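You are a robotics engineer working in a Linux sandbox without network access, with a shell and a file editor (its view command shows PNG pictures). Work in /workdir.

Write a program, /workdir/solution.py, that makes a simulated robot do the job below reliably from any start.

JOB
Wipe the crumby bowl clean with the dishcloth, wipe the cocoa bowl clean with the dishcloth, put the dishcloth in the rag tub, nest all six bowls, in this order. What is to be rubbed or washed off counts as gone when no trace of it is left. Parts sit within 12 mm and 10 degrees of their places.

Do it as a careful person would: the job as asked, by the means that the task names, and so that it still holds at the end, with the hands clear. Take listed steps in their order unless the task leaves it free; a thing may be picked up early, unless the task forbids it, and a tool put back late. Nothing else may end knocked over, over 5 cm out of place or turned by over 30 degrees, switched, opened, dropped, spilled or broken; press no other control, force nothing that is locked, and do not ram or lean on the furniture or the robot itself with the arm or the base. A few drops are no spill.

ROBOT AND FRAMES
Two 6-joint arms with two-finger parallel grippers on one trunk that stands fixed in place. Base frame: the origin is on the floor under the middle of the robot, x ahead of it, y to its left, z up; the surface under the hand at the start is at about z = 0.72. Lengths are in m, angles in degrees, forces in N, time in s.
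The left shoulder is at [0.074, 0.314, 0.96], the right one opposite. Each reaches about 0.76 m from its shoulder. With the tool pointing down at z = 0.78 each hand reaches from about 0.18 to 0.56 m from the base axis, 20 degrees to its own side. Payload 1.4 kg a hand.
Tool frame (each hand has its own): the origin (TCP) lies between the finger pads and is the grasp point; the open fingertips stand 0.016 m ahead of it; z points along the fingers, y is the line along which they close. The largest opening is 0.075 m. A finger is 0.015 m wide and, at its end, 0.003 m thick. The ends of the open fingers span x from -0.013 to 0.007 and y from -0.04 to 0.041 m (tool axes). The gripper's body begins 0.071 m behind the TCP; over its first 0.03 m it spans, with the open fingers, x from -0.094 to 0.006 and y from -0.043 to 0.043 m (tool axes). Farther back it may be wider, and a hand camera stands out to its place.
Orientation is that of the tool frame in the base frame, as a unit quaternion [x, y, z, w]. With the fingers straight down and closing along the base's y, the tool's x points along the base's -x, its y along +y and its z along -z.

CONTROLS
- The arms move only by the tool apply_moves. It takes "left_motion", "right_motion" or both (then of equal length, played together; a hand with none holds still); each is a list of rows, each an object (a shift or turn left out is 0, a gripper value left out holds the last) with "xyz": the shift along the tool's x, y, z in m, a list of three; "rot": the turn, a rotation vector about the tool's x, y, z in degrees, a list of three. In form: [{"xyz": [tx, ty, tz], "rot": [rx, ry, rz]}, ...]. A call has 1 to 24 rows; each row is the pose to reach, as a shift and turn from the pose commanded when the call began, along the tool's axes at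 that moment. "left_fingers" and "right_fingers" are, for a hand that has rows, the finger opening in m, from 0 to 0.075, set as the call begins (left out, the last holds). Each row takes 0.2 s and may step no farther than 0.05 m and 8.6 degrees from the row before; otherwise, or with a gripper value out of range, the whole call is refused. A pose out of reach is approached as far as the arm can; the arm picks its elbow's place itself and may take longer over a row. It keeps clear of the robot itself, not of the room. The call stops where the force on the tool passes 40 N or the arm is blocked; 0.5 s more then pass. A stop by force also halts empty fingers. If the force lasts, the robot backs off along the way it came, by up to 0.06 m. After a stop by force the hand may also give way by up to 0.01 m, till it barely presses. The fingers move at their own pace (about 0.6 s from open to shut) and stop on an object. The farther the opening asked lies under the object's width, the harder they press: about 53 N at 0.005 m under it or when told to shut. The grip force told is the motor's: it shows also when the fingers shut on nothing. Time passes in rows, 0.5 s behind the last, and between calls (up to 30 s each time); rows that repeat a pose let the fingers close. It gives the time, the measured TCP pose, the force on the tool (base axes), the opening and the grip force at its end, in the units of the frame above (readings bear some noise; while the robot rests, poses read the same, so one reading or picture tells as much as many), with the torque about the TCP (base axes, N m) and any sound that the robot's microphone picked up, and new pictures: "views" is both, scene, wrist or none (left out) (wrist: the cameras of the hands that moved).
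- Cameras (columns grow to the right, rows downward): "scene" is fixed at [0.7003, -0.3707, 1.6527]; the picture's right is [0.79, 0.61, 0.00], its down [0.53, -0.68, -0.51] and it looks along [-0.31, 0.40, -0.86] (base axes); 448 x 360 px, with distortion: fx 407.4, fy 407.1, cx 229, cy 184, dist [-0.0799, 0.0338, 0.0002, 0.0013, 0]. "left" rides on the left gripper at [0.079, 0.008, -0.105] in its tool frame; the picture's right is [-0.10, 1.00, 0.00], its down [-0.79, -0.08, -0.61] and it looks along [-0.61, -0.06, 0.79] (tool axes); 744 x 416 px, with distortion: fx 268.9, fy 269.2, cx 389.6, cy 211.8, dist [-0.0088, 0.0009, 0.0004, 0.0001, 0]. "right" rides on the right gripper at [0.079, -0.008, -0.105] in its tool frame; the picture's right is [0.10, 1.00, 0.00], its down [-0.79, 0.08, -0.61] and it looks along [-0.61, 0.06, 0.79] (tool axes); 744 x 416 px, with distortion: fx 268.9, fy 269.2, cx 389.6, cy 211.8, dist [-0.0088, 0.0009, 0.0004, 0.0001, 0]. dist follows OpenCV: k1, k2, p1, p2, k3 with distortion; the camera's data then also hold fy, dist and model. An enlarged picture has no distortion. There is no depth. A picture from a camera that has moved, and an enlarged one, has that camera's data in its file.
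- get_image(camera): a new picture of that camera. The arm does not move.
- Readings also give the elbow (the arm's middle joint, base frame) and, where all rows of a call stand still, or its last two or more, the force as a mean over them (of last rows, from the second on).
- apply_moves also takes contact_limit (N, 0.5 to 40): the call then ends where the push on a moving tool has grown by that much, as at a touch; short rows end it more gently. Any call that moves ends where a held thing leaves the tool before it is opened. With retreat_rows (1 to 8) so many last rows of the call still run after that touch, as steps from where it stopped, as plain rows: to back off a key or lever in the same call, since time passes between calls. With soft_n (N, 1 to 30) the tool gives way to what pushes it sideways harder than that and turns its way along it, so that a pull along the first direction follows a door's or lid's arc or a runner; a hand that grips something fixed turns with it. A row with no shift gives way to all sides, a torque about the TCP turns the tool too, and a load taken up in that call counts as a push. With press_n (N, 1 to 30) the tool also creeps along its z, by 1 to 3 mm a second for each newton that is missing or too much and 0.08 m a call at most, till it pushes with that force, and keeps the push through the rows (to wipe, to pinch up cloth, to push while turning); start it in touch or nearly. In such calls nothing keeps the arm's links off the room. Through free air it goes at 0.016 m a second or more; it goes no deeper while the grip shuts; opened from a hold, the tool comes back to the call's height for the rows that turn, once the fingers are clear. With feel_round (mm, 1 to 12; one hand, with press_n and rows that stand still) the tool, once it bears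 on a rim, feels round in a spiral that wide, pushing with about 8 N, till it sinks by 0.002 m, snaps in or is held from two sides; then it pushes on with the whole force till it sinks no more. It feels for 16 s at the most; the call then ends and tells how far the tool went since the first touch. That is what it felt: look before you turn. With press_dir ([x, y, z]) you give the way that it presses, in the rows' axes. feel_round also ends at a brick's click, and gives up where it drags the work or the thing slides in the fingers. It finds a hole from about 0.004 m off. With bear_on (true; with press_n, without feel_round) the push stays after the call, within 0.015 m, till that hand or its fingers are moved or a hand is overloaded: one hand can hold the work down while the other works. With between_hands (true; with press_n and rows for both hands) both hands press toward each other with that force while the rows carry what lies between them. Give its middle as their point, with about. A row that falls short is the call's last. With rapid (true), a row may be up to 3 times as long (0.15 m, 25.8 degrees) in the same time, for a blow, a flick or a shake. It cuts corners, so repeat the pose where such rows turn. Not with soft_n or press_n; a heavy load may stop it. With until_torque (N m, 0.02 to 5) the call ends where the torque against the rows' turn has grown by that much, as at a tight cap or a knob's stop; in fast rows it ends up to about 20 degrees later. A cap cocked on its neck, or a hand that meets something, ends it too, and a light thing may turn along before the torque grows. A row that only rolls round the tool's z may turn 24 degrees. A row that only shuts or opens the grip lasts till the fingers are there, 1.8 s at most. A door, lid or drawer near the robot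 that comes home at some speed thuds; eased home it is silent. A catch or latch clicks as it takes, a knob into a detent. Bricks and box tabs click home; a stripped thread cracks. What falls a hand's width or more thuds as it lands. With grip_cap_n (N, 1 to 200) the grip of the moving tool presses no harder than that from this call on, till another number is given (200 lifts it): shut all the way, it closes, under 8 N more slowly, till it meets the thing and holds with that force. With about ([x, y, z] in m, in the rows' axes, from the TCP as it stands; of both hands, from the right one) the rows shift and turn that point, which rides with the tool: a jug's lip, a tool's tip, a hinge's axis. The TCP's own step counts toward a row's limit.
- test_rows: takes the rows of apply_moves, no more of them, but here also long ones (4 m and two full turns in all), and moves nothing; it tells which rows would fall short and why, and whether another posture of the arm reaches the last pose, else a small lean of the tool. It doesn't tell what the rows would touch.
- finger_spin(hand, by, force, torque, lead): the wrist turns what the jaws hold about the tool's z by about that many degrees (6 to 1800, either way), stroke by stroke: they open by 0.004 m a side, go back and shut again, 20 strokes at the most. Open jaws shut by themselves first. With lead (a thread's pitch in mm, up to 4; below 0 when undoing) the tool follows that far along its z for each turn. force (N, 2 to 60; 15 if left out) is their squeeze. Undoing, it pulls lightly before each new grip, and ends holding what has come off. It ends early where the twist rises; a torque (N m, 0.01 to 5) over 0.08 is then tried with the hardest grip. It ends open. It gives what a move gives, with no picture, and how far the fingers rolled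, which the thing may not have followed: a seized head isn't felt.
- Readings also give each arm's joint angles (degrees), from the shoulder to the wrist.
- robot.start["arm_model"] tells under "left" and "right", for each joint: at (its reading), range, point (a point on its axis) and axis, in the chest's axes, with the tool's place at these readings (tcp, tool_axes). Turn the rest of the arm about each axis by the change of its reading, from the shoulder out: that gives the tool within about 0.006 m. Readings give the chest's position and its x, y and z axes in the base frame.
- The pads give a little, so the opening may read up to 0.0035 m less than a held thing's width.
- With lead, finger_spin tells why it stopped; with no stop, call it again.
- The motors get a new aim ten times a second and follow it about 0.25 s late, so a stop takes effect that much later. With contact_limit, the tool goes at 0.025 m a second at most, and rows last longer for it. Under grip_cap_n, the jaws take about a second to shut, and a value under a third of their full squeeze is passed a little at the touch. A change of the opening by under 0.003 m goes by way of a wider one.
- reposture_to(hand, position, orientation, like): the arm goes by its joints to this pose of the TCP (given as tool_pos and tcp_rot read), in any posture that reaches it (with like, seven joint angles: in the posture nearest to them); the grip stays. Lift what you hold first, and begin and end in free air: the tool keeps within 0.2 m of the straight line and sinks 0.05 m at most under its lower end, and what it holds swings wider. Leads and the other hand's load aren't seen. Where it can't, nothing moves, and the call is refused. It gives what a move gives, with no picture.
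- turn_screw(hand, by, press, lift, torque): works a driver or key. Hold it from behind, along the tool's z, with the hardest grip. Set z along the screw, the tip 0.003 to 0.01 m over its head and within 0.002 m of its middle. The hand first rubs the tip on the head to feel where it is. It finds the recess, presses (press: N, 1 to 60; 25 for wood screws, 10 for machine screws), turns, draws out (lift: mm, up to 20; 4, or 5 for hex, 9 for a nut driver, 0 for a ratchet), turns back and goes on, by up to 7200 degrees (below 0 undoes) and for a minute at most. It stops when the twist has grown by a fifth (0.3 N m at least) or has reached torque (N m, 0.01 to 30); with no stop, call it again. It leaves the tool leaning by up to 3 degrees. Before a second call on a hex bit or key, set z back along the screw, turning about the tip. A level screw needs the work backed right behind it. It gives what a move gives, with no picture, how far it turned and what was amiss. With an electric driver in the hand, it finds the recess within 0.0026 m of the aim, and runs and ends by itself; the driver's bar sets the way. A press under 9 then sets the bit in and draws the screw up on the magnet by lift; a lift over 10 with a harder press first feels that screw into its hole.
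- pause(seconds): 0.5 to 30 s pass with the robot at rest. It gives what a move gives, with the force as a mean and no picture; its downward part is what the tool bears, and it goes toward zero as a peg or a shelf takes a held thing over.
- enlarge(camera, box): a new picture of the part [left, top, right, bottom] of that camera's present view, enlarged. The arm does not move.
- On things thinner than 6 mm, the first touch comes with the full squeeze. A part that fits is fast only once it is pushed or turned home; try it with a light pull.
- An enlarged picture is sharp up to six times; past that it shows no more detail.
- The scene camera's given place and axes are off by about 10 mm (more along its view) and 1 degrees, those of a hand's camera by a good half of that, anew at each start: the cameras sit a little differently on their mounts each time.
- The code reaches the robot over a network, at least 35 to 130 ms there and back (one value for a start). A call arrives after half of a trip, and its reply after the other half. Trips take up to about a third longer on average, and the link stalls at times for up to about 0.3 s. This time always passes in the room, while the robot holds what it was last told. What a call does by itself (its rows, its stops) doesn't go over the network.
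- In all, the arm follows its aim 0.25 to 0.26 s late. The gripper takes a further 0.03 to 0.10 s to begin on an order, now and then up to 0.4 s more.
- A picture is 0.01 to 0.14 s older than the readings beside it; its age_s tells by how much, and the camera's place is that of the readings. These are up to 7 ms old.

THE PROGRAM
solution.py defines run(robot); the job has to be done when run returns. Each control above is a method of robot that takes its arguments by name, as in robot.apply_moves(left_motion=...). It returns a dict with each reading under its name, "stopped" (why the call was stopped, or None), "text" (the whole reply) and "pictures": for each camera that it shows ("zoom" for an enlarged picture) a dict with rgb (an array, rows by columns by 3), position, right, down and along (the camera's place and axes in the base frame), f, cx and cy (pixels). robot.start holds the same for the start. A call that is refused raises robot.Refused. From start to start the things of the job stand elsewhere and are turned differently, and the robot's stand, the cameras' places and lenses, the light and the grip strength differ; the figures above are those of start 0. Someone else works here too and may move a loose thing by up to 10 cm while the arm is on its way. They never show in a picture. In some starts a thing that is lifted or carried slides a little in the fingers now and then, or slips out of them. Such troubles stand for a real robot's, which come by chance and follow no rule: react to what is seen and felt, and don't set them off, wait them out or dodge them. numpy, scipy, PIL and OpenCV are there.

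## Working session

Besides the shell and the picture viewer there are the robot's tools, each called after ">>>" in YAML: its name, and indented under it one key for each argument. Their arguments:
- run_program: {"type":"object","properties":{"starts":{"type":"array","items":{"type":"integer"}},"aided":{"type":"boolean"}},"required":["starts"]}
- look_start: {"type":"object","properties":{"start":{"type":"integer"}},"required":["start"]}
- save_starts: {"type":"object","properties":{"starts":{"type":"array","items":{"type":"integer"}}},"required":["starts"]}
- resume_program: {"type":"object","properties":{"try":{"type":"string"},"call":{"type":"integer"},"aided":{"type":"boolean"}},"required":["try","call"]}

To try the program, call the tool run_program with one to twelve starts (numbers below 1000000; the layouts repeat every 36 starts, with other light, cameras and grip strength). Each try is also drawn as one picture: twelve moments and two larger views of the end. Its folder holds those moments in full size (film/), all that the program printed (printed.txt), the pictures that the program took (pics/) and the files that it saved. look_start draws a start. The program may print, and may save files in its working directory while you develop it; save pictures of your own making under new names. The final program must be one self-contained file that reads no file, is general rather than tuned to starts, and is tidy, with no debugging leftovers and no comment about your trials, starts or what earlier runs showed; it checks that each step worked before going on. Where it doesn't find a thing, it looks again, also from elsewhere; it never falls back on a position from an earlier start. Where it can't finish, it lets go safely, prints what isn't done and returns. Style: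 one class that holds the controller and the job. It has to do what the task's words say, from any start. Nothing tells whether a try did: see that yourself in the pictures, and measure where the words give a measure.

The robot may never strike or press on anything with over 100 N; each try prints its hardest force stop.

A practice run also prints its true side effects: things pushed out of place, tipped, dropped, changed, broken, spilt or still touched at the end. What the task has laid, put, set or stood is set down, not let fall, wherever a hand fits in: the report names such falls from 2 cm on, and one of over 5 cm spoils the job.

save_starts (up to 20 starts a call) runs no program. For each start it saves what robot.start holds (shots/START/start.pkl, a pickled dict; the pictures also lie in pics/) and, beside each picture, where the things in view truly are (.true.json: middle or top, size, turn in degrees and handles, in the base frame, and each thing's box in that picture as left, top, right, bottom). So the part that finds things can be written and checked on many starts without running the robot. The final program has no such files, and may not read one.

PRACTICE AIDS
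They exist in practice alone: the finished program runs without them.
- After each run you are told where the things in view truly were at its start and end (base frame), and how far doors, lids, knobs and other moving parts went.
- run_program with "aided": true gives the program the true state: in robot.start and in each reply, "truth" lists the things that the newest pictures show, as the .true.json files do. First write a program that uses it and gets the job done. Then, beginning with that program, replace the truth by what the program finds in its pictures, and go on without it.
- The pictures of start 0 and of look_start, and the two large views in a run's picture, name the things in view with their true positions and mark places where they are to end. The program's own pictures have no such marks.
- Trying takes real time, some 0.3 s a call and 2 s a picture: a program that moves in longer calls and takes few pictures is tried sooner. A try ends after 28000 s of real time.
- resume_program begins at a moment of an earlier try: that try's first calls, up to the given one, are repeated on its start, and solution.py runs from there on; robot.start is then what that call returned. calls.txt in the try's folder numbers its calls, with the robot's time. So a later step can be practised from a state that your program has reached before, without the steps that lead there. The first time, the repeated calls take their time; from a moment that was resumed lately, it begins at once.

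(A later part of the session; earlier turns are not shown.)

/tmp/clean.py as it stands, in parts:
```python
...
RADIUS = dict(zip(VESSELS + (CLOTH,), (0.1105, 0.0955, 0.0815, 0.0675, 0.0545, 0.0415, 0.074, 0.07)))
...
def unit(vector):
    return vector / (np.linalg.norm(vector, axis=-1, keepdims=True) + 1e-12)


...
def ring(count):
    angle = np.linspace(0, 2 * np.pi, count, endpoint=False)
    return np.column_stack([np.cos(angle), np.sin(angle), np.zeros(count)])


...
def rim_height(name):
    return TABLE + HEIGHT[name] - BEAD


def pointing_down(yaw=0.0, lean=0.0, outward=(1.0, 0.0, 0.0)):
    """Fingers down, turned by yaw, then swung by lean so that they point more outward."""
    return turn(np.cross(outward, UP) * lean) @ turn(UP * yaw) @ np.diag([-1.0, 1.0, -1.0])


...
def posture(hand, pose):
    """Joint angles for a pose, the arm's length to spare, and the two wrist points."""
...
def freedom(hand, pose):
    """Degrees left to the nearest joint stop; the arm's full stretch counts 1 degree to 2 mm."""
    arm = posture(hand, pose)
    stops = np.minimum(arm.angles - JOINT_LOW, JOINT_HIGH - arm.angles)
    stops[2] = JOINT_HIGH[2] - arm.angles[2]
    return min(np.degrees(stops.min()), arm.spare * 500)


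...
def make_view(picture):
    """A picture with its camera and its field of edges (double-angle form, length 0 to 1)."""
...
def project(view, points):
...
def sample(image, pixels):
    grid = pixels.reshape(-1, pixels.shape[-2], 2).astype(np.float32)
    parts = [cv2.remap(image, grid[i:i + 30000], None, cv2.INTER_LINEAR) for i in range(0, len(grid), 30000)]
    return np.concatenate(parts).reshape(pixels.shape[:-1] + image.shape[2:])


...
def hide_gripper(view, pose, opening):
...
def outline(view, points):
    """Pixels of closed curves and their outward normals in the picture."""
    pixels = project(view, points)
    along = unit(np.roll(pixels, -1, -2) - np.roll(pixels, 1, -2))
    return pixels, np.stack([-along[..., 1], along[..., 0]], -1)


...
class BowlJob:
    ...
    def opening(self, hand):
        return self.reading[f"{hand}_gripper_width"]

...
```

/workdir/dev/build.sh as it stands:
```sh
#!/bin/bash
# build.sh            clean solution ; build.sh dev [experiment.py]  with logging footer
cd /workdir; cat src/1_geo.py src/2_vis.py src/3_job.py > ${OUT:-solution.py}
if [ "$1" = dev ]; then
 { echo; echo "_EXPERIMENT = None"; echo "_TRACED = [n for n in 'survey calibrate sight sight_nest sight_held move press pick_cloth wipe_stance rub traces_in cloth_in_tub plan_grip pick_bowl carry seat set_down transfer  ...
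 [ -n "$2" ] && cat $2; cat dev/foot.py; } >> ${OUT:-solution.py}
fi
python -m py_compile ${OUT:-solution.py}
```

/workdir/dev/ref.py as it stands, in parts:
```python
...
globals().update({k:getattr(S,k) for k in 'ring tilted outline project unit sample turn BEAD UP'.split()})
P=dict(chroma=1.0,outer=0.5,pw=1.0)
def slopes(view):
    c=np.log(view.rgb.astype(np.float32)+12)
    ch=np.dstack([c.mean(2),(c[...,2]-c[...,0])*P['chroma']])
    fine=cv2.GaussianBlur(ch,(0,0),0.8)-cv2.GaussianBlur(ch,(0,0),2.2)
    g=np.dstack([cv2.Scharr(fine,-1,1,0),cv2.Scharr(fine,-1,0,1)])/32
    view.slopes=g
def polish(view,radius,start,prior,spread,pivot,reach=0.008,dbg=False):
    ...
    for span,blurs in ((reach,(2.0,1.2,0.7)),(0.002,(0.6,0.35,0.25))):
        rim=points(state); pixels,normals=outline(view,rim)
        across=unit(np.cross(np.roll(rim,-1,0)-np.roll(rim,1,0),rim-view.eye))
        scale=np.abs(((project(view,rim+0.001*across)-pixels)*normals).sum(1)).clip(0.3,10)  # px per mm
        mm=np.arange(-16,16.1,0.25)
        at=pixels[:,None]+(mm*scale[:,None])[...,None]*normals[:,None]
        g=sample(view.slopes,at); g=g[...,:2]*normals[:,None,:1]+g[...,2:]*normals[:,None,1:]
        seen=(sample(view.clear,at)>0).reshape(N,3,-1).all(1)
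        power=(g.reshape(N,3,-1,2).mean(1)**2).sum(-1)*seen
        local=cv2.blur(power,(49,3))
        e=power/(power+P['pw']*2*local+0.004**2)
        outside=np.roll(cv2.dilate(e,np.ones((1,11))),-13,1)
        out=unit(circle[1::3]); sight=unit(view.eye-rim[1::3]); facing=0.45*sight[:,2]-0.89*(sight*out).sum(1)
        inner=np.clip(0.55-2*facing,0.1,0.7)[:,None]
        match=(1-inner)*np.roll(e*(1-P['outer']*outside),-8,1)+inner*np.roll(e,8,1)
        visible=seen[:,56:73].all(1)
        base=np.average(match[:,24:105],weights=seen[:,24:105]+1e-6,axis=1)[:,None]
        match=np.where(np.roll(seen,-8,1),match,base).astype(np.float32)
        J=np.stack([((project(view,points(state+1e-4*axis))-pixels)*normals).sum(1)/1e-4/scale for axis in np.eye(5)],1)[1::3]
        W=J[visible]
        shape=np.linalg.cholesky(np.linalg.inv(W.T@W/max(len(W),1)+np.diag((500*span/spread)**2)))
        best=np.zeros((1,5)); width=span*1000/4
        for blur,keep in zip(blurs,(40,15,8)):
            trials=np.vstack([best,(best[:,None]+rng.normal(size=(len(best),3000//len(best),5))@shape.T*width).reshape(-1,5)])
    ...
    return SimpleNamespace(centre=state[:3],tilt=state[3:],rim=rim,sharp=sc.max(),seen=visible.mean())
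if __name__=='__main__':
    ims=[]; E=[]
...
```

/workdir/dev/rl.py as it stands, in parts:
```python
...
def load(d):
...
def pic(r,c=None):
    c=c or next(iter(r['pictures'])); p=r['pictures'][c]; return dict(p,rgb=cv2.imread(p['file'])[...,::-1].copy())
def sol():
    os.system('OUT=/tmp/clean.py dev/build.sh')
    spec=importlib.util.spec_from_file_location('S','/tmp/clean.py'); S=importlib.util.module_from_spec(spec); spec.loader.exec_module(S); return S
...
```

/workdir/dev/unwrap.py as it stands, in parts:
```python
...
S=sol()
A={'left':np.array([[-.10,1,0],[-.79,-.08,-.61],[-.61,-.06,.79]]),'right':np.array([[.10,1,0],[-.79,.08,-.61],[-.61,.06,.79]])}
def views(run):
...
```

View /workdir/dev/a.png

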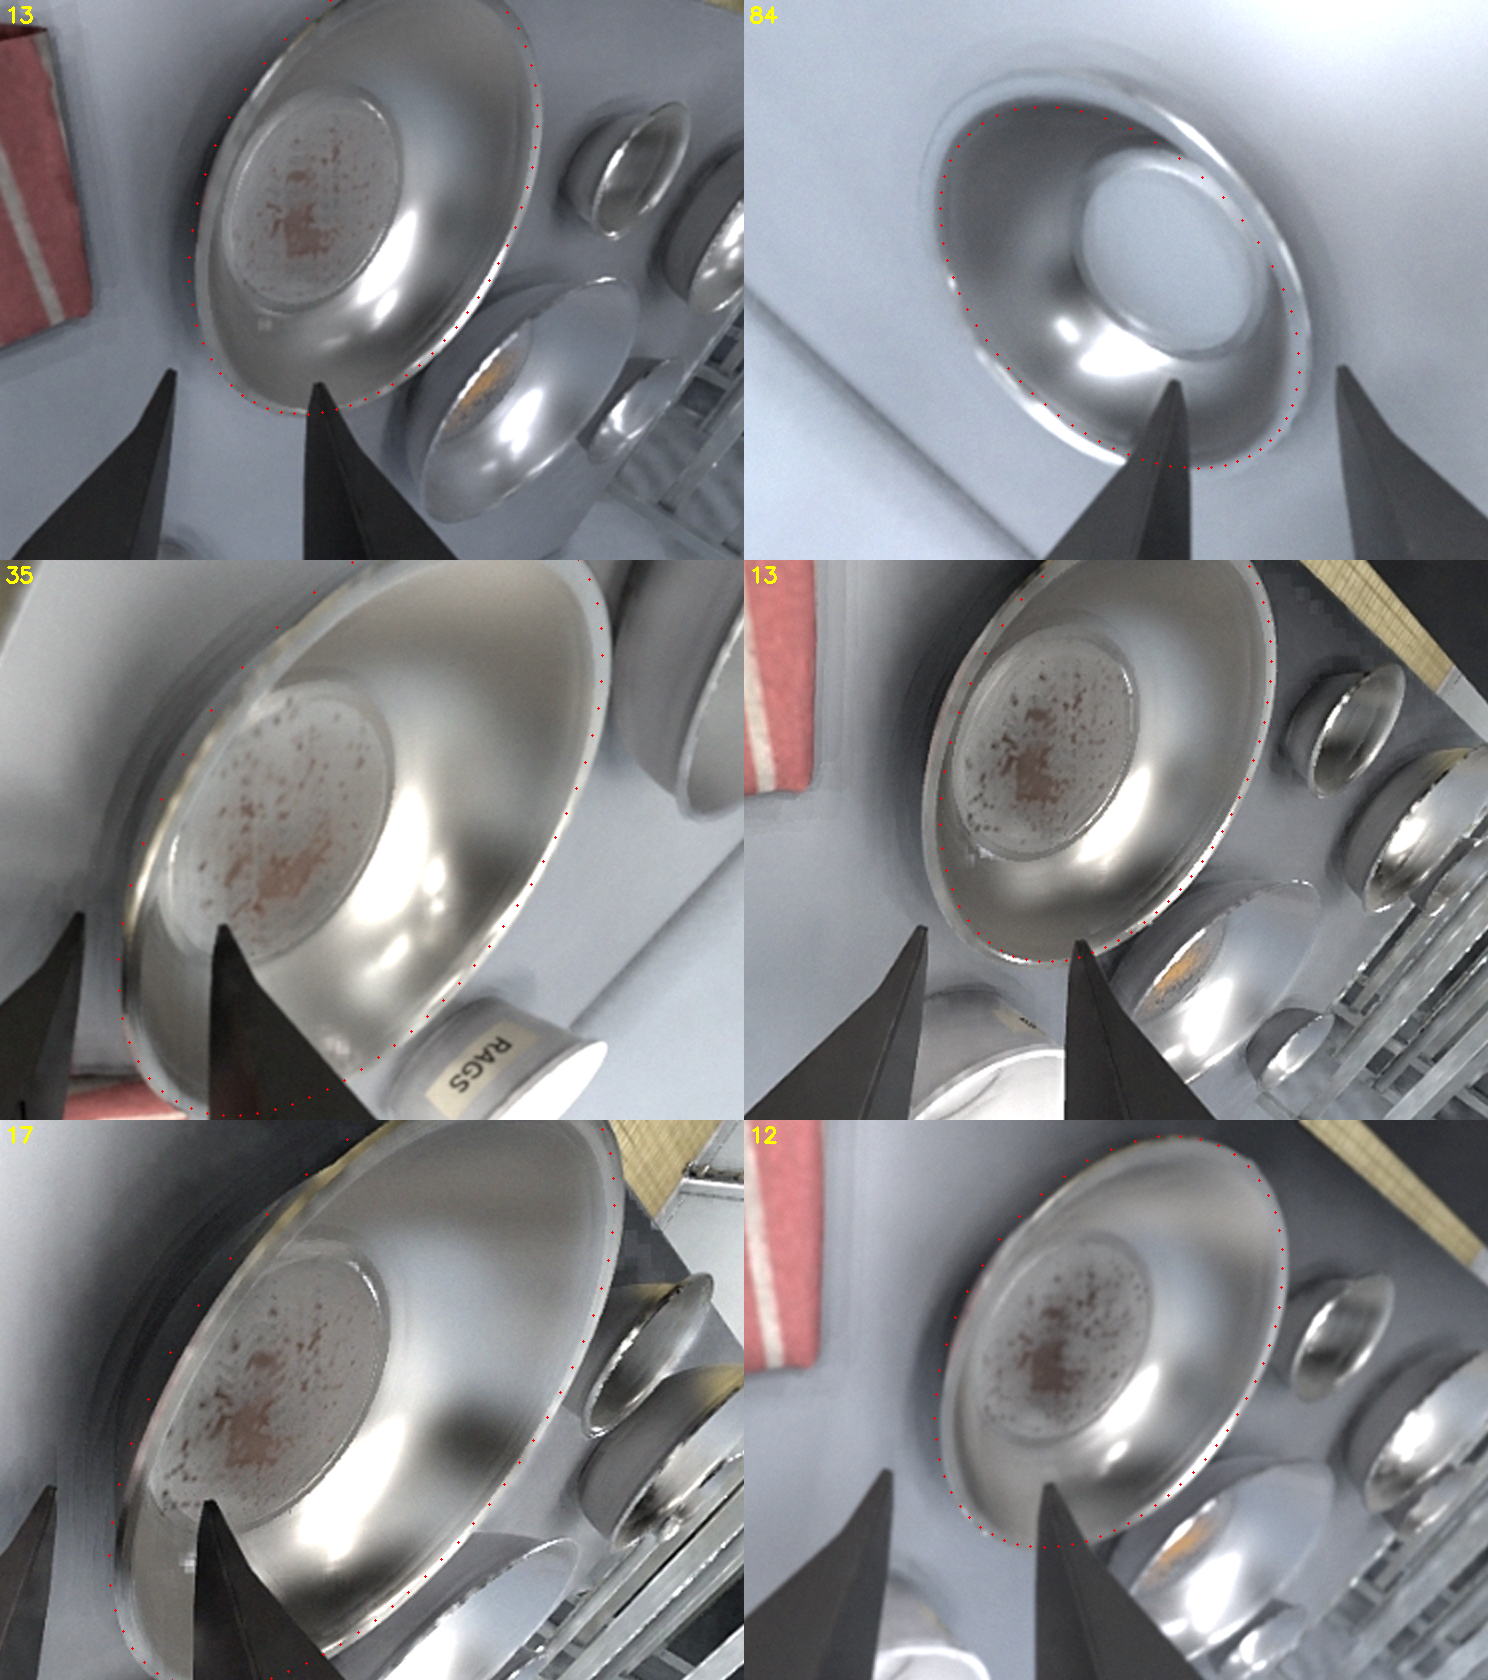

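```bash
cd /workdir && export OMP_NUM_THREADS=1 && cat > /tmp/t.py <<'E'
import sys; sys.path.insert(0,'dev')
from ref import *
G=[];F=[]
mm=np.arange(-10,8.1,0.5)
for run in ('008_start0','008_start2','008_start10','008_start17'):
    for k,(n,v,name,c,t,e) in enumerate(views(run)):
        if run.endswith('17') and k>8: break
        slopes(v); S.hide_gripper(v,(v.pivot,v.R),0.038)
        f=polish(v,S.RADIUS[name],np.r_[c,t],np.r_[c[:2],S.rim_height(name),0,0],np.array([.2,.2,.007,.05,.05]),v.pivot)
        if f.sharp<0.35: continue
        rim=f.rim; pixels,normals=outline(v,rim)
        across=unit(np.cross(np.roll(rim,-1,0)-np.roll(rim,1,0),rim-v.eye))
        scale=np.abs(((project(v,rim+0.001*across)-pixels)*normals).sum(1))
        at=pixels[:,None]+(mm*scale[:,None])[...,None]*normals[:,None]
        g=sample(v.slopes,at); g=g[...,:2]*normals[:,None,:1]+g[...,2:]*normals[:,None,1:]
        ok=(sample(v.clear,at)>0).all(1)
        g=g/np.sqrt((g**2).sum(2).mean(1)+.003**2)[:,None,None]
        sight=unit(v.eye-rim); facing=0.45*sight[:,2]-0.89*(sight*ring(360)).sum(1)
        G.append(g[ok]);F.append(facing[ok])
G=np.vstack(G);F=np.concatenate(F)
np.set_printoptions(linewidth=200,suppress=True)
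print(mm[::2])
for lo,hi in ((-1,0),(0,.2),(.2,.45),(.45,.7),(.7,1)):
    m=(F>lo)&(F<=hi); print(lo,hi,m.sum())
    print(' lum',np.round(G[m,::2,0].mean(0),1)); print(' rms',np.round(np.sqrt((G[m,::2,0]**2).mean(0)),1)); print(' chr',np.round(G[m,::2,1].mean(0),1))
E
python /tmp/t.py
```

```text
[-10.  -9.  -8.  -7.  -6.  -5.  -4.  -3.  -2.  -1.   0.   1.   2.   3.   4.   5.   6.   7.   8.]
-1 0 671
 lum [-0.   0.   0.1  0.  -0.   0.1 -0.1 -0.   0.2 -0.1  0.1 -0.  -0.5 -0.   0.2  0.1  0.1  0.   0.1]
 rms [0.5 0.4 0.5 0.5 0.5 0.6 0.8 1.1 1.6 1.  1.4 1.6 1.6 1.2 0.8 0.7 0.6 0.6 0.5]
 chr [-0.   0.   0.   0.  -0.  -0.  -0.   0.   0.   0.  -0.1 -0.1  0.1  0.1 -0.  -0.  -0.  -0.  -0. ]
0 0.2 1305
 lum [-0.  -0.  -0.1 -0.1 -0.1 -0.1  0.3  0.2  0.2  0.2  0.3 -0.1 -0.7 -0.3  0.2  0.2  0.  -0.  -0.1]
 rms [0.6 0.6 0.6 0.7 0.7 0.9 1.1 1.1 1.3 1.  1.4 1.1 2.  1.1 0.7 0.6 0.5 0.5 0.5]
 chr [-0.  -0.  -0.  -0.   0.   0.   0.   0.   0.  -0.  -0.1 -0.   0.1  0.1 -0.  -0.  -0.   0.  -0. ]
0.2 0.45 1064
 lum [-0.  -0.1 -0.1 -0.1 -0.1  0.1  0.4  0.3  0.3  0.3 -0.1 -0.5 -0.4  0.1  0.2  0.1  0.  -0.  -0.1]
 rms [0.6 0.5 0.5 0.6 0.7 0.8 0.9 0.7 0.9 0.9 1.2 1.4 2.4 1.3 0.8 0.6 0.4 0.3 0.6]
 chr [-0.  -0.   0.  -0.  -0.   0.   0.   0.  -0.  -0.  -0.   0.   0.1  0.1 -0.  -0.  -0.  -0.   0. ]
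0.45 0.7 1160
 lum [-0.  -0.1 -0.1 -0.2 -0.3 -0.1  0.3  0.6  0.5  0.3  0.1 -0.6 -0.8  0.   0.3  0.1  0.1 -0.  -0.2]
 rms [0.3 0.4 0.4 0.5 0.6 0.8 1.  1.2 1.  1.  1.  1.3 2.3 1.1 0.8 0.5 0.4 0.5 0.9]
 chr [-0.   0.  -0.  -0.  -0.   0.   0.   0.1  0.  -0.1 -0.1  0.   0.1  0.1 -0.  -0.1 -0.  -0.   0. ]
0.7 1 2489
 lum [-0.  -0.1 -0.1 -0.2 -0.3 -0.1  0.2  0.6  0.8  0.7  0.5 -0.6 -1.5 -0.5  0.4  0.3  0.1 -0.  -0.1]
 rms [0.3 0.4 0.4 0.5 0.6 0.6 0.9 1.1 1.3 1.2 1.  1.1 2.3 1.2 0.8 0.7 0.6 0.7 0.7]
 chr [-0.   0.   0.  -0.  -0.   0.   0.  -0.  -0.  -0.  -0.   0.   0.1  0.1 -0.  -0.  -0.  -0.  -0. ]
```

```bash
cd /workdir && export OMP_NUM_THREADS=1 && python - <<'E'
s=open('dev/ref.py').read()
a=s.index("        power=(g.reshape"); b=s.index("        visible=seen")
s=s[:a]+'''        g=g.reshape(N,3,-1,2).mean(1)*seen[...,None]; power=(g**2).sum(-1)
        norm=power+P['pw']*2*cv2.blur(power,(49,3))+P['fl']**2
        e=power/norm; sg=g[...,0]/np.sqrt(norm)
        outside=np.roll(cv2.dilate(e,np.ones((1,11))),-13,1)
        out=unit(circle[1::3]); sight=unit(view.eye-rim[1::3]); facing=0.45*sight[:,2]-0.89*(sight*out).sum(1)
        inner=np.clip(P['inn']-2*facing,0.0,0.5)[:,None]
        ridge=np.roll(cv2.blur(sg,(13,1)),7,1)*P['rise']-np.roll(cv2.blur(sg,(5,1)),-7,1)*P['fall']+P['cs']*np.roll(g[...,1]/np.sqrt(norm),-8,1)
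        match=(1-inner)*np.roll(e*(1-P['outer']*outside),-8,1)+inner*np.roll(e,8,1)+ridge
'''+s[b:]
s=s.replace("P=dict(chroma=1.0,outer=0.5,pw=1.0)","P=dict(chroma=1.0,outer=0.5,pw=1.0,fl=0.004,inn=0.4,rise=0.5,fall=0.3,cs=0.0,n=3000)").replace("3000//","P['n']//")
s=s[:s.index("if __name__")]
open('dev/ref.py','w').write(s)
E
cat > dev/tune.py <<'E'
import sys; sys.path.insert(0,'dev')
from ref import *
D=[]
for run in ('008_start0','008_start2','008_start10','008_start17'):
    for k,x in enumerate(views(run)):
        if run.endswith('17') and k>8: break
        S.hide_gripper(x[1],(x[1].pivot,x[1].R),0.038); x[1].edges=None; D.append((run,)+x)
def ev(old=False):
    R=[]
    for run,n,v,name,c,t,e in D:
        if old: R.append(np.r_[e,np.degrees(t)]); continue
        slopes(v)
        f=polish(v,S.RADIUS[name],np.r_[c,t],np.r_[c[:2],S.rim_height(name),0,0],np.array([.2,.2,.007,.05,.05]),v.pivot); v.slopes=None
        R.append(np.r_[e+(f.centre-c)*1000,np.degrees(f.tilt)])
    d12=[];d23=[]
    for i in range(len(D)-2):
        if D[i+2][1]==D[i][1]+4 and D[i+1][1]==D[i][1]+2: d12.append(R[i]-R[i+1]); d23.append(R[i+1]-R[i+2])
    d12=np.array(d12);d23=np.array(d23)
    return ' '.join(f'{np.sqrt((d[:,s]**2).sum(1)).mean():.2f}' for d in (d12,d23) for s in (slice(0,2),slice(2,3),slice(3,5)))
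if __name__=='__main__':
    print('old',ev(True)); P0=dict(P)
    for ch in eval(sys.argv[1]):
        P.update(P0); P.update(ch); print(ch,ev(),flush=True)
E
python dev/tune.py "[{},dict(rise=0,fall=0),dict(rise=1,fall=.6),dict(rise=2,fall=1.2),dict(rise=1,fall=0),dict(rise=0,fall=.6),dict(inn=0),dict(outer=0),dict(outer=.9),dict(chroma=2.5),dict(chroma=2.5,cs=.4),dict(chroma=0),dict(pw=.3),dict(pw=3),dict(fl=.002),dict(fl=.008),dict(n=10000)]"
```

```text
old 5.22 2.31 1.61 2.64 1.51 1.16
{} 2.84 2.13 1.09 1.32 0.92 0.63
{'rise': 0, 'fall': 0} 5.51 3.05 1.61 2.55 0.81 1.12
{'rise': 1, 'fall': 0.6} 2.85 2.06 1.08 1.62 1.24 0.59
{'rise': 2, 'fall': 1.2} 2.81 2.13 1.23 1.71 2.02 0.83
{'rise': 1, 'fall': 0} 2.92 1.88 1.28 1.53 1.23 0.60
{'rise': 0, 'fall': 0.6} 1.89 1.74 0.77 1.93 1.80 0.81
{'inn': 0} 2.13 1.82 0.87 1.42 1.05 0.58
{'outer': 0} 2.88 1.81 1.04 1.30 0.69 0.45
{'outer': 0.9} 2.85 2.29 1.17 1.30 1.04 0.76
{'chroma': 2.5} 2.10 1.84 0.82 1.38 0.99 0.59
{'chroma': 2.5, 'cs': 0.4} 1.54 1.38 0.67 1.28 0.93 0.73
{'chroma': 0} 2.43 1.88 0.82 1.22 0.87 0.69
{'pw': 0.3} 2.77 1.98 1.11 1.07 1.27 0.60
{'pw': 3} 2.29 1.87 0.76 1.27 0.76 0.44
{'fl': 0.002} 2.84 2.07 1.06 1.31 0.86 0.63
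{'fl': 0.008} 2.88 2.20 1.15 1.25 0.88 0.67
{'n': 10000} 2.30 2.03 0.85 1.33 0.83 0.67
```

```bash
cd /workdir && export OMP_NUM_THREADS=1 && python dev/tune.py "[dict(outer=0,inn=-9,pw=3,**k) for k in ({},dict(chroma=2.5,cs=.4),dict(chroma=2,cs=.2),dict(chroma=0),dict(rise=.3,fall=.4,chroma=2,cs=.3),dict(rise=.3,fall=.2,chroma=2,cs=.2),dict(rise=.8,fall=.5,chroma=2,cs=.3),dict(chroma=2.5,cs=.4,n=8000))]+[dict(outer=0,inn=.3,pw=3,chroma=2,cs=.3),dict(outer=0,inn=.3,pw=1.5,chroma=2,cs=.3),dict(outer=0,inn=-9,pw=1.5,chroma=2,cs=.3)]"
```

```text
old 5.22 2.31 1.61 2.64 1.51 1.16
{'outer': 0, 'inn': -9, 'pw': 3} 2.04 1.59 0.74 1.47 0.97 0.48
{'outer': 0, 'inn': -9, 'pw': 3, 'chroma': 2.5, 'cs': 0.4} 1.63 1.57 0.75 1.26 0.90 0.57
{'outer': 0, 'inn': -9, 'pw': 3, 'chroma': 2, 'cs': 0.2} 1.69 1.64 0.81 1.58 1.06 0.51
{'outer': 0, 'inn': -9, 'pw': 3, 'chroma': 0} 2.08 1.65 0.83 1.44 1.13 0.52
{'outer': 0, 'inn': -9, 'pw': 3, 'rise': 0.3, 'fall': 0.4, 'chroma': 2, 'cs': 0.3} 1.51 1.61 0.76 1.47 0.99 0.54
{'outer': 0, 'inn': -9, 'pw': 3, 'rise': 0.3, 'fall': 0.2, 'chroma': 2, 'cs': 0.2} 1.58 1.75 0.73 1.42 0.85 0.49
{'outer': 0, 'inn': -9, 'pw': 3, 'rise': 0.8, 'fall': 0.5, 'chroma': 2, 'cs': 0.3} 1.92 1.57 0.73 1.64 1.17 0.68
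{'outer': 0, 'inn': -9, 'pw': 3, 'chroma': 2.5, 'cs': 0.4, 'n': 8000} 1.56 1.56 0.71 1.29 0.85 0.56
{'outer': 0, 'inn': 0.3, 'pw': 3, 'chroma': 2, 'cs': 0.3} 1.77 1.61 0.69 1.59 0.95 0.57
{'outer': 0, 'inn': 0.3, 'pw': 1.5, 'chroma': 2, 'cs': 0.3} 1.76 1.63 0.70 1.52 0.96 0.54
{'outer': 0, 'inn': -9, 'pw': 1.5, 'chroma': 2, 'cs': 0.3} 1.66 1.72 0.77 1.42 0.87 0.45
```

```bash
cd /workdir
grep -v " move .*True" runs/008_start2/dbg.txt | cut -c1-200 | grep -v "sight_held\|sight_nest" | head -34; echo; tail -22 runs/008_start10/dbg.txt | cut -c1-250; grep '!!' runs/008_*/dbg.txt | cut -c1-220 | head
```

```text
5-5 t4 calibrate right -> None [83.299, -6.357, -115.372]
10-10 t14 calibrate left -> None [70.666, 8.42, -104.702]
0-28 t65 survey -> False lar[7, 0] coc[17, -5] tin[20, 29] dis[10, 13] cru[9, 14] rag[-3, 1] sma[5, 1]
28-28 t65 plan_grip cocoa bowl -> (right, 3.665, -1, 0.524) 
31-31 t77 sight cocoa bowl -> fit[427.7, -239.6, 776.3] tilt[1.4, 0.9] s0.85 v0.86 err[6.7, -8.6, 4.3]
33-33 t79 sight cocoa bowl -> fit[426.9, -235.3, 770.6] tilt[1.1, 2.5] s0.81 v0.78 err[5.9, -4.3, -1.4]
35-35 t80 sight cocoa bowl -> fit[418.9, -235.1, 774.8] tilt[1.6, 3.3] s0.74 v0.74 err[-2.1, -4.1, 2.8]
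28-39 t84 pick_bowl cocoa bowl -> right 
39-40 t88 carry right -> True 
51-59 t106 set_down right -> None TRUE [10, -5, 2]t2
40-59 t106 seat right -> True 
28-59 t106 transfer cocoa bowl -> True 
59-61 t108 check_nest right ->  TRUE [10, -5, 2]t2
61-61 t108 plan_grip large prep bowl -> (left, 2.880, -1, 0.489) 
64-64 t116 sight large prep bowl -> fit[445.0, 169.5, 777.8] tilt[0.8, 4.4] s0.84 v0.88 err[-0.0, -16.5, 9.8]
66-66 t117 sight large prep bowl -> fit[444.9, 165.8, 774.9] tilt[2.5, 3.9] s0.81 v0.72 err[-0.1, -20.2, 6.9]
68-68 t119 sight large prep bowl -> fit[444.4, 169.0, 779.0] tilt[1.8, 3.3] s0.77 v0.62 err[-0.6, -17.0, 11.0]
61-72 t123 pick_bowl large prep bowl -> left 
72-73 t127 carry left -> True 
73-74 t127 seat left -> False 
75 !! ['left hand out of reach, approached as far as the arm can: row 8 (row 8: the arm is stretched; short by 0.005 m and 2.0 degrees)']
74-75 t130 move left -> False err[-9.2, 5.9, 22.3] z0.8915 w0.0059 
74-75 t130 carry left -> False 
75-76 t132 carry left -> True 
76-77 t132 seat left -> False 
77-78 t134 carry left -> True 
89-97 t154 set_down left -> None TRUE [-4, 4, -1]t0 [5, -4, 2]t3
78-97 t154 seat left -> True 
61-97 t154 transfer large prep bowl -> True 
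97-99 t156 check_nest left ->  TRUE [-4, 4, -1]t0 [5, -3, 2]t3
99-126 t216 survey -> False lar[14, -30] coc[11, -23] tin[19, 29] dis[12, 19] cru[19, 3] rag[-3, 2] sma[30, 14]
cpu 87

147-148 t206 move left -> True err[-3.8, -0.4, 5.0] z0.7725 w0.0068 
148-149 t208 move left -> True err[-3.6, 0.2, 5.0] z0.7725 w0.0068 
149-150 t209 move left -> True err[-0.1, 1.4, -1.6] z0.7709 w0.0144 
151 !! ['left hand out of reach, approached as far as the arm can: row 1 (row 1: joint 4 at its end (1 is at the shoulder); short by 0.012 m and 1.0 degrees)']
150-151 t210 move left -> False err[-7.6, -6.8, -69.0] z0.7708 w0.0144 
143-151 t210 set_down left -> None TRUE [6, 3, -1]t0 [10, 0, -1]t0 [5, -3, -1]t0 [4, -1, 5]t10 [0, -4, 5]t10
132-151 t210 seat left -> True 
122-151 t210 transfer tiny prep bowl -> True 
152 !! ['left hand out of reach, approached as far as the arm can: row 2 (row 2: joint 4 at its end (1 is at the shoulder); short by 0.012 m and 0.0 degrees)']
151-152 t212 move left -> False err[-1.2, 25.6, -88.7] z0.8139 w0.0751 
153 !! ['left hand out of reach, approached as far as the arm can: row 1 (row 1: joint 4 at its end (1 is at the shoulder); short by 0.009 m and 1.0 degrees)']
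152-153 t212 move left -> False err[-7.3, 0.5, -16.7] z0.8155 w0.0751 
154 !! ['left hand out of reach, approached as far as the arm can: row 1 (row 1: joint 4 at its end (1 is at the shoulder); short by 0.017 m and 1.0 degrees)']
153-154 t213 move left -> False err[-3.2, 32.3, -78.9] z0.8237 w0.0751 
155 !! ['left hand out of reach, approached as far as the arm can: row 1 (row 1: joint 4 at its end (1 is at the shoulder); short by 0.009 m and 1.0 degrees)']
154-155 t214 move left -> False err[-6.8, -1.1, -13.0] z0.8291 w0.0751 
156 !! ['left hand out of reach, approached as far as the arm can: row 1 (row 1: joint 4 at its end (1 is at the shoulder); short by 0.008 m and 1.0 degrees)']
155-156 t215 move left -> False err[-6.2, 37.2, -68.7] z0.8339 w0.0751 
157 !! ['left hand out of reach, approached as far as the arm can: row 1 (row 1: joint 4 at its end (1 is at the shoulder); short by 0.014 m and 1.0 degrees)']
156-157 t216 move left -> False err[-5.7, -3.3, -15.6] z0.8367 w0.0751 
157-158 t218 move left -> True err[-0.2, 2.3, 5.1] z0.9851 w0.0751 
cpu 53
runs/008_start0/dbg.txt:160 !! ["left hand out of reach, approached as far as the arm can: row 1 (row 1: the arm can't take that pose from this posture; short by 0.008 m and 1.0 degrees)"]
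runs/008_start0/dbg.txt:163 !! stopped in row 6 (left hand): the held thing left the tool; the commanded pose is now the measured one
runs/008_start10/dbg.txt:113 !! ["left hand out of reach, approached as far as the arm can: row 1 (row 1: the arm can't take that pose from this posture; short by 0.007 m and 3.0 degrees)"]
runs/008_start10/dbg.txt:151 !! ['left hand out of reach, approached as far as the arm can: row 1 (row 1: joint 4 at its end (1 is at the shoulder); short by 0.012 m and 1.0 degrees)']
runs/008_start10/dbg.txt:152 !! ['left hand out of reach, approached as far as the arm can: row 2 (row 2: joint 4 at its end (1 is at the shoulder); short by 0.012 m and 0.0 degrees)']
runs/008_start10/dbg.txt:153 !! ['left hand out of reach, approached as far as the arm can: row 1 (row 1: joint 4 at its end (1 is at the shoulder); short by 0.009 m and 1.0 degrees)']
runs/008_start10/dbg.txt:154 !! ['left hand out of reach, approached as far as the arm can: row 1 (row 1: joint 4 at its end (1 is at the shoulder); short by 0.017 m and 1.0 degrees)']
runs/008_start10/dbg.txt:155 !! ['left hand out of reach, approached as far as the arm can: row 1 (row 1: joint 4 at its end (1 is at the shoulder); short by 0.009 m and 1.0 degrees)']
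runs/008_start10/dbg.txt:156 !! ['left hand out of reach, approached as far as the arm can: row 1 (row 1: joint 4 at its end (1 is at the shoulder); short by 0.008 m and 1.0 degrees)']
runs/008_start10/dbg.txt:157 !! ['left hand out of reach, approached as far as the arm can: row 1 (row 1: joint 4 at its end (1 is at the shoulder); short by 0.014 m and 1.0 degrees)']
```

```bash
cd /workdir && grep -n get_image runs/008_start2/calls.txt | head -14 | cut -d: -f1 | tr '\n' ' '; python dev/rl.py 008_start2 3 $(grep -n get_image runs/008_start2/calls.txt | head -12 | cut -d: -f1)
```

```text
3 5 8 10 12 14 17 19 21 23 26 28 31 33 
```

View /workdir/dev/a.png

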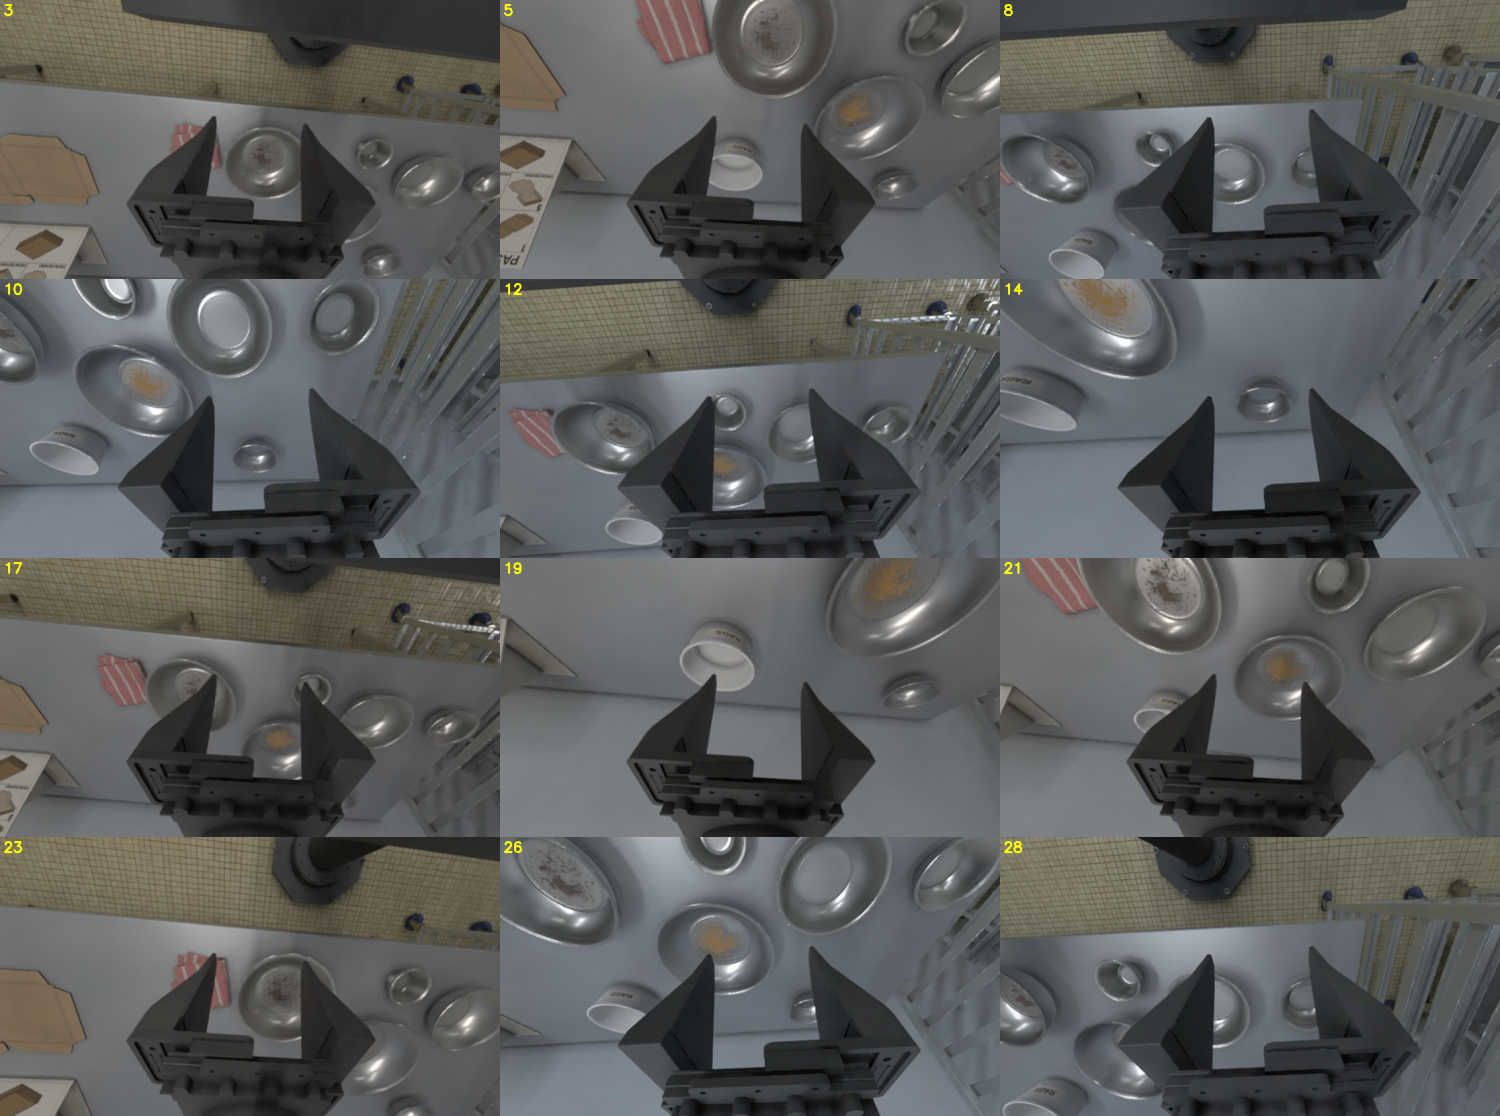

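```bash
cd /workdir && export OMP_NUM_THREADS=1 && python - <<'E'
import sys; sys.path.insert(0,'dev')
from rl import *
S=sol()
d=pickle.load(open('shots/0/start.pkl','rb'))
m=d['arm_model']['left']; print([ (j['at'],j['range']) for j in m['joints']] if 'joints' in m else m)
from scipy.spatial.transform import Rotation
print(np.degrees(S.posture('left',(np.array(d['left_tool_pos']),Rotation.from_quat(d['left_tcp_rot']).as_matrix())).angles))
from unwrap import A
for run,ns in (('008_start10',(133,143,111)),('008_start0',(155,))):
  L=load(run)
  for n in ns:
    while not L[n][2]: n-=1
    v=S.make_view(pic(L[n][2])); u,_,w=np.linalg.svd(v.axes.T@A['left']); R=u@w; p=v.eye-R@[.079,.008,-.105]
    a=S.posture('left',(p,R)); print(run,n,p.round(3),np.degrees(a.angles).round(1),a.spare)
for x,y,z,yaw,lean in ((.58,.24,1.0,90,28),(.6,.26,1.0,-90,28),(.6,.26,1.02,90,32),(.62,.26,1.0,100,34),(.58,.1,1.0,90,32),(.30,.30,1.0,90,0),(.30,.30,1.0,-90,0)):
    pose=(np.array([x,y,z]),S.pointing_down(np.radians(yaw),np.radians(lean))); a=S.posture('left',pose); print(S.freedom('left',pose),np.degrees(a.angles).round(),(pose[0]+pose[1]@[.079,0,-.105]).round(2),(pose[1]@[-.27,0,.96]).round(2))
E
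```

```text
{'at': [-45.67, 23.13, 0.0, 82.22, 73.65, 90.99, -45.35], 'range': [[-148.0, 173.0], [-88.0, 118.0], [0.0, 0.0], [2.0, 175.0], [-88.0, 88.0], [2.0, 178.0], [-118.0, 118.0]], 'point': [[0.06, 0.3, -0.0409], [0.074, 0.3143, 0.0], [0.074, 0.3143, 0.0], [0.1465, 0.3885, 0.2428], [0.3227, 0.5688, 0.2358], [0.3511, 0.598, 0.1625], [0.3235, 0.5706, 0.1265]], 'axis': [[0.0, 0.0, -1.0], [-0.7153, 0.6988, 0.0], [0.0, 0.0, 0.0], [-0.7153, 0.6988, 0.0], [-0.7153, 0.6988, 0.0], [0.6987, 0.7152, 0.0173], [0.0003, -0.0244, 0.9997]], 'slides': [False, False, False, False, False, False, False], 'tcp': [0.2795, 0.5736, -0.0045], 'tool_axes': [[-1.0, -0.0057, 0.0001], [-0.0057, 0.9997, 0.0245], [-0.0003, 0.0244, -0.9997]]}
[45.68338943 23.15716502 82.23227519 73.62953556  0.96352484 45.34786497]
008_start10 133 [0.468 0.102 0.837] [-18.9  54.3  59.5  63.5 -18.3  -3.9] 0.040466522898203405
008_start10 143 [0.471 0.089 0.776] [-20.   85.7  14.   88.5 -18.7  -6.5] -2.4624875583301176e-05
008_start10 110 [0.451 0.008 0.775] [-39.3  82.7  16.5  81.4  10.4 -10.6] 0.00014214851382055027
008_start0 155 [0.569 0.18  0.772] [-10.   81.8  18.2  74.3  -1.2 -37. ] 0.0003838248500628305
26.169038321229102 [ -2.  31.  67.  54.   1. -92.] [0.53 0.16 1.09] [ 0.45  0.27 -0.85]
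15.149661663349217 [-10.  39.  53.  60.   5.  81.] [0.55 0.34 1.09] [ 0.45 -0.27 -0.85]
21.572857217310894 [  1.  33.  61.  54.  -0. -90.] [0.54 0.18 1.11] [ 0.51  0.27 -0.81]
18.34351448925383 [   0.   34.   66.   46.   -0. -100.] [0.57 0.18 1.09] [ 0.5   0.27 -0.82]
10.968673693612935 [ -20.   35.   62.   52.   10. -107.] [0.52 0.02 1.09] [ 0.51  0.27 -0.81]
7.745135668011532 [ 10.  -6. 106.  80.   0. -80.] [0.3  0.22 1.1 ] [ 0.    0.27 -0.96]
7.745135668011532 [-10.  -6. 106.  80.   0.  80.] [0.3  0.38 1.1 ] [ 0.   -0.27 -0.96]
```

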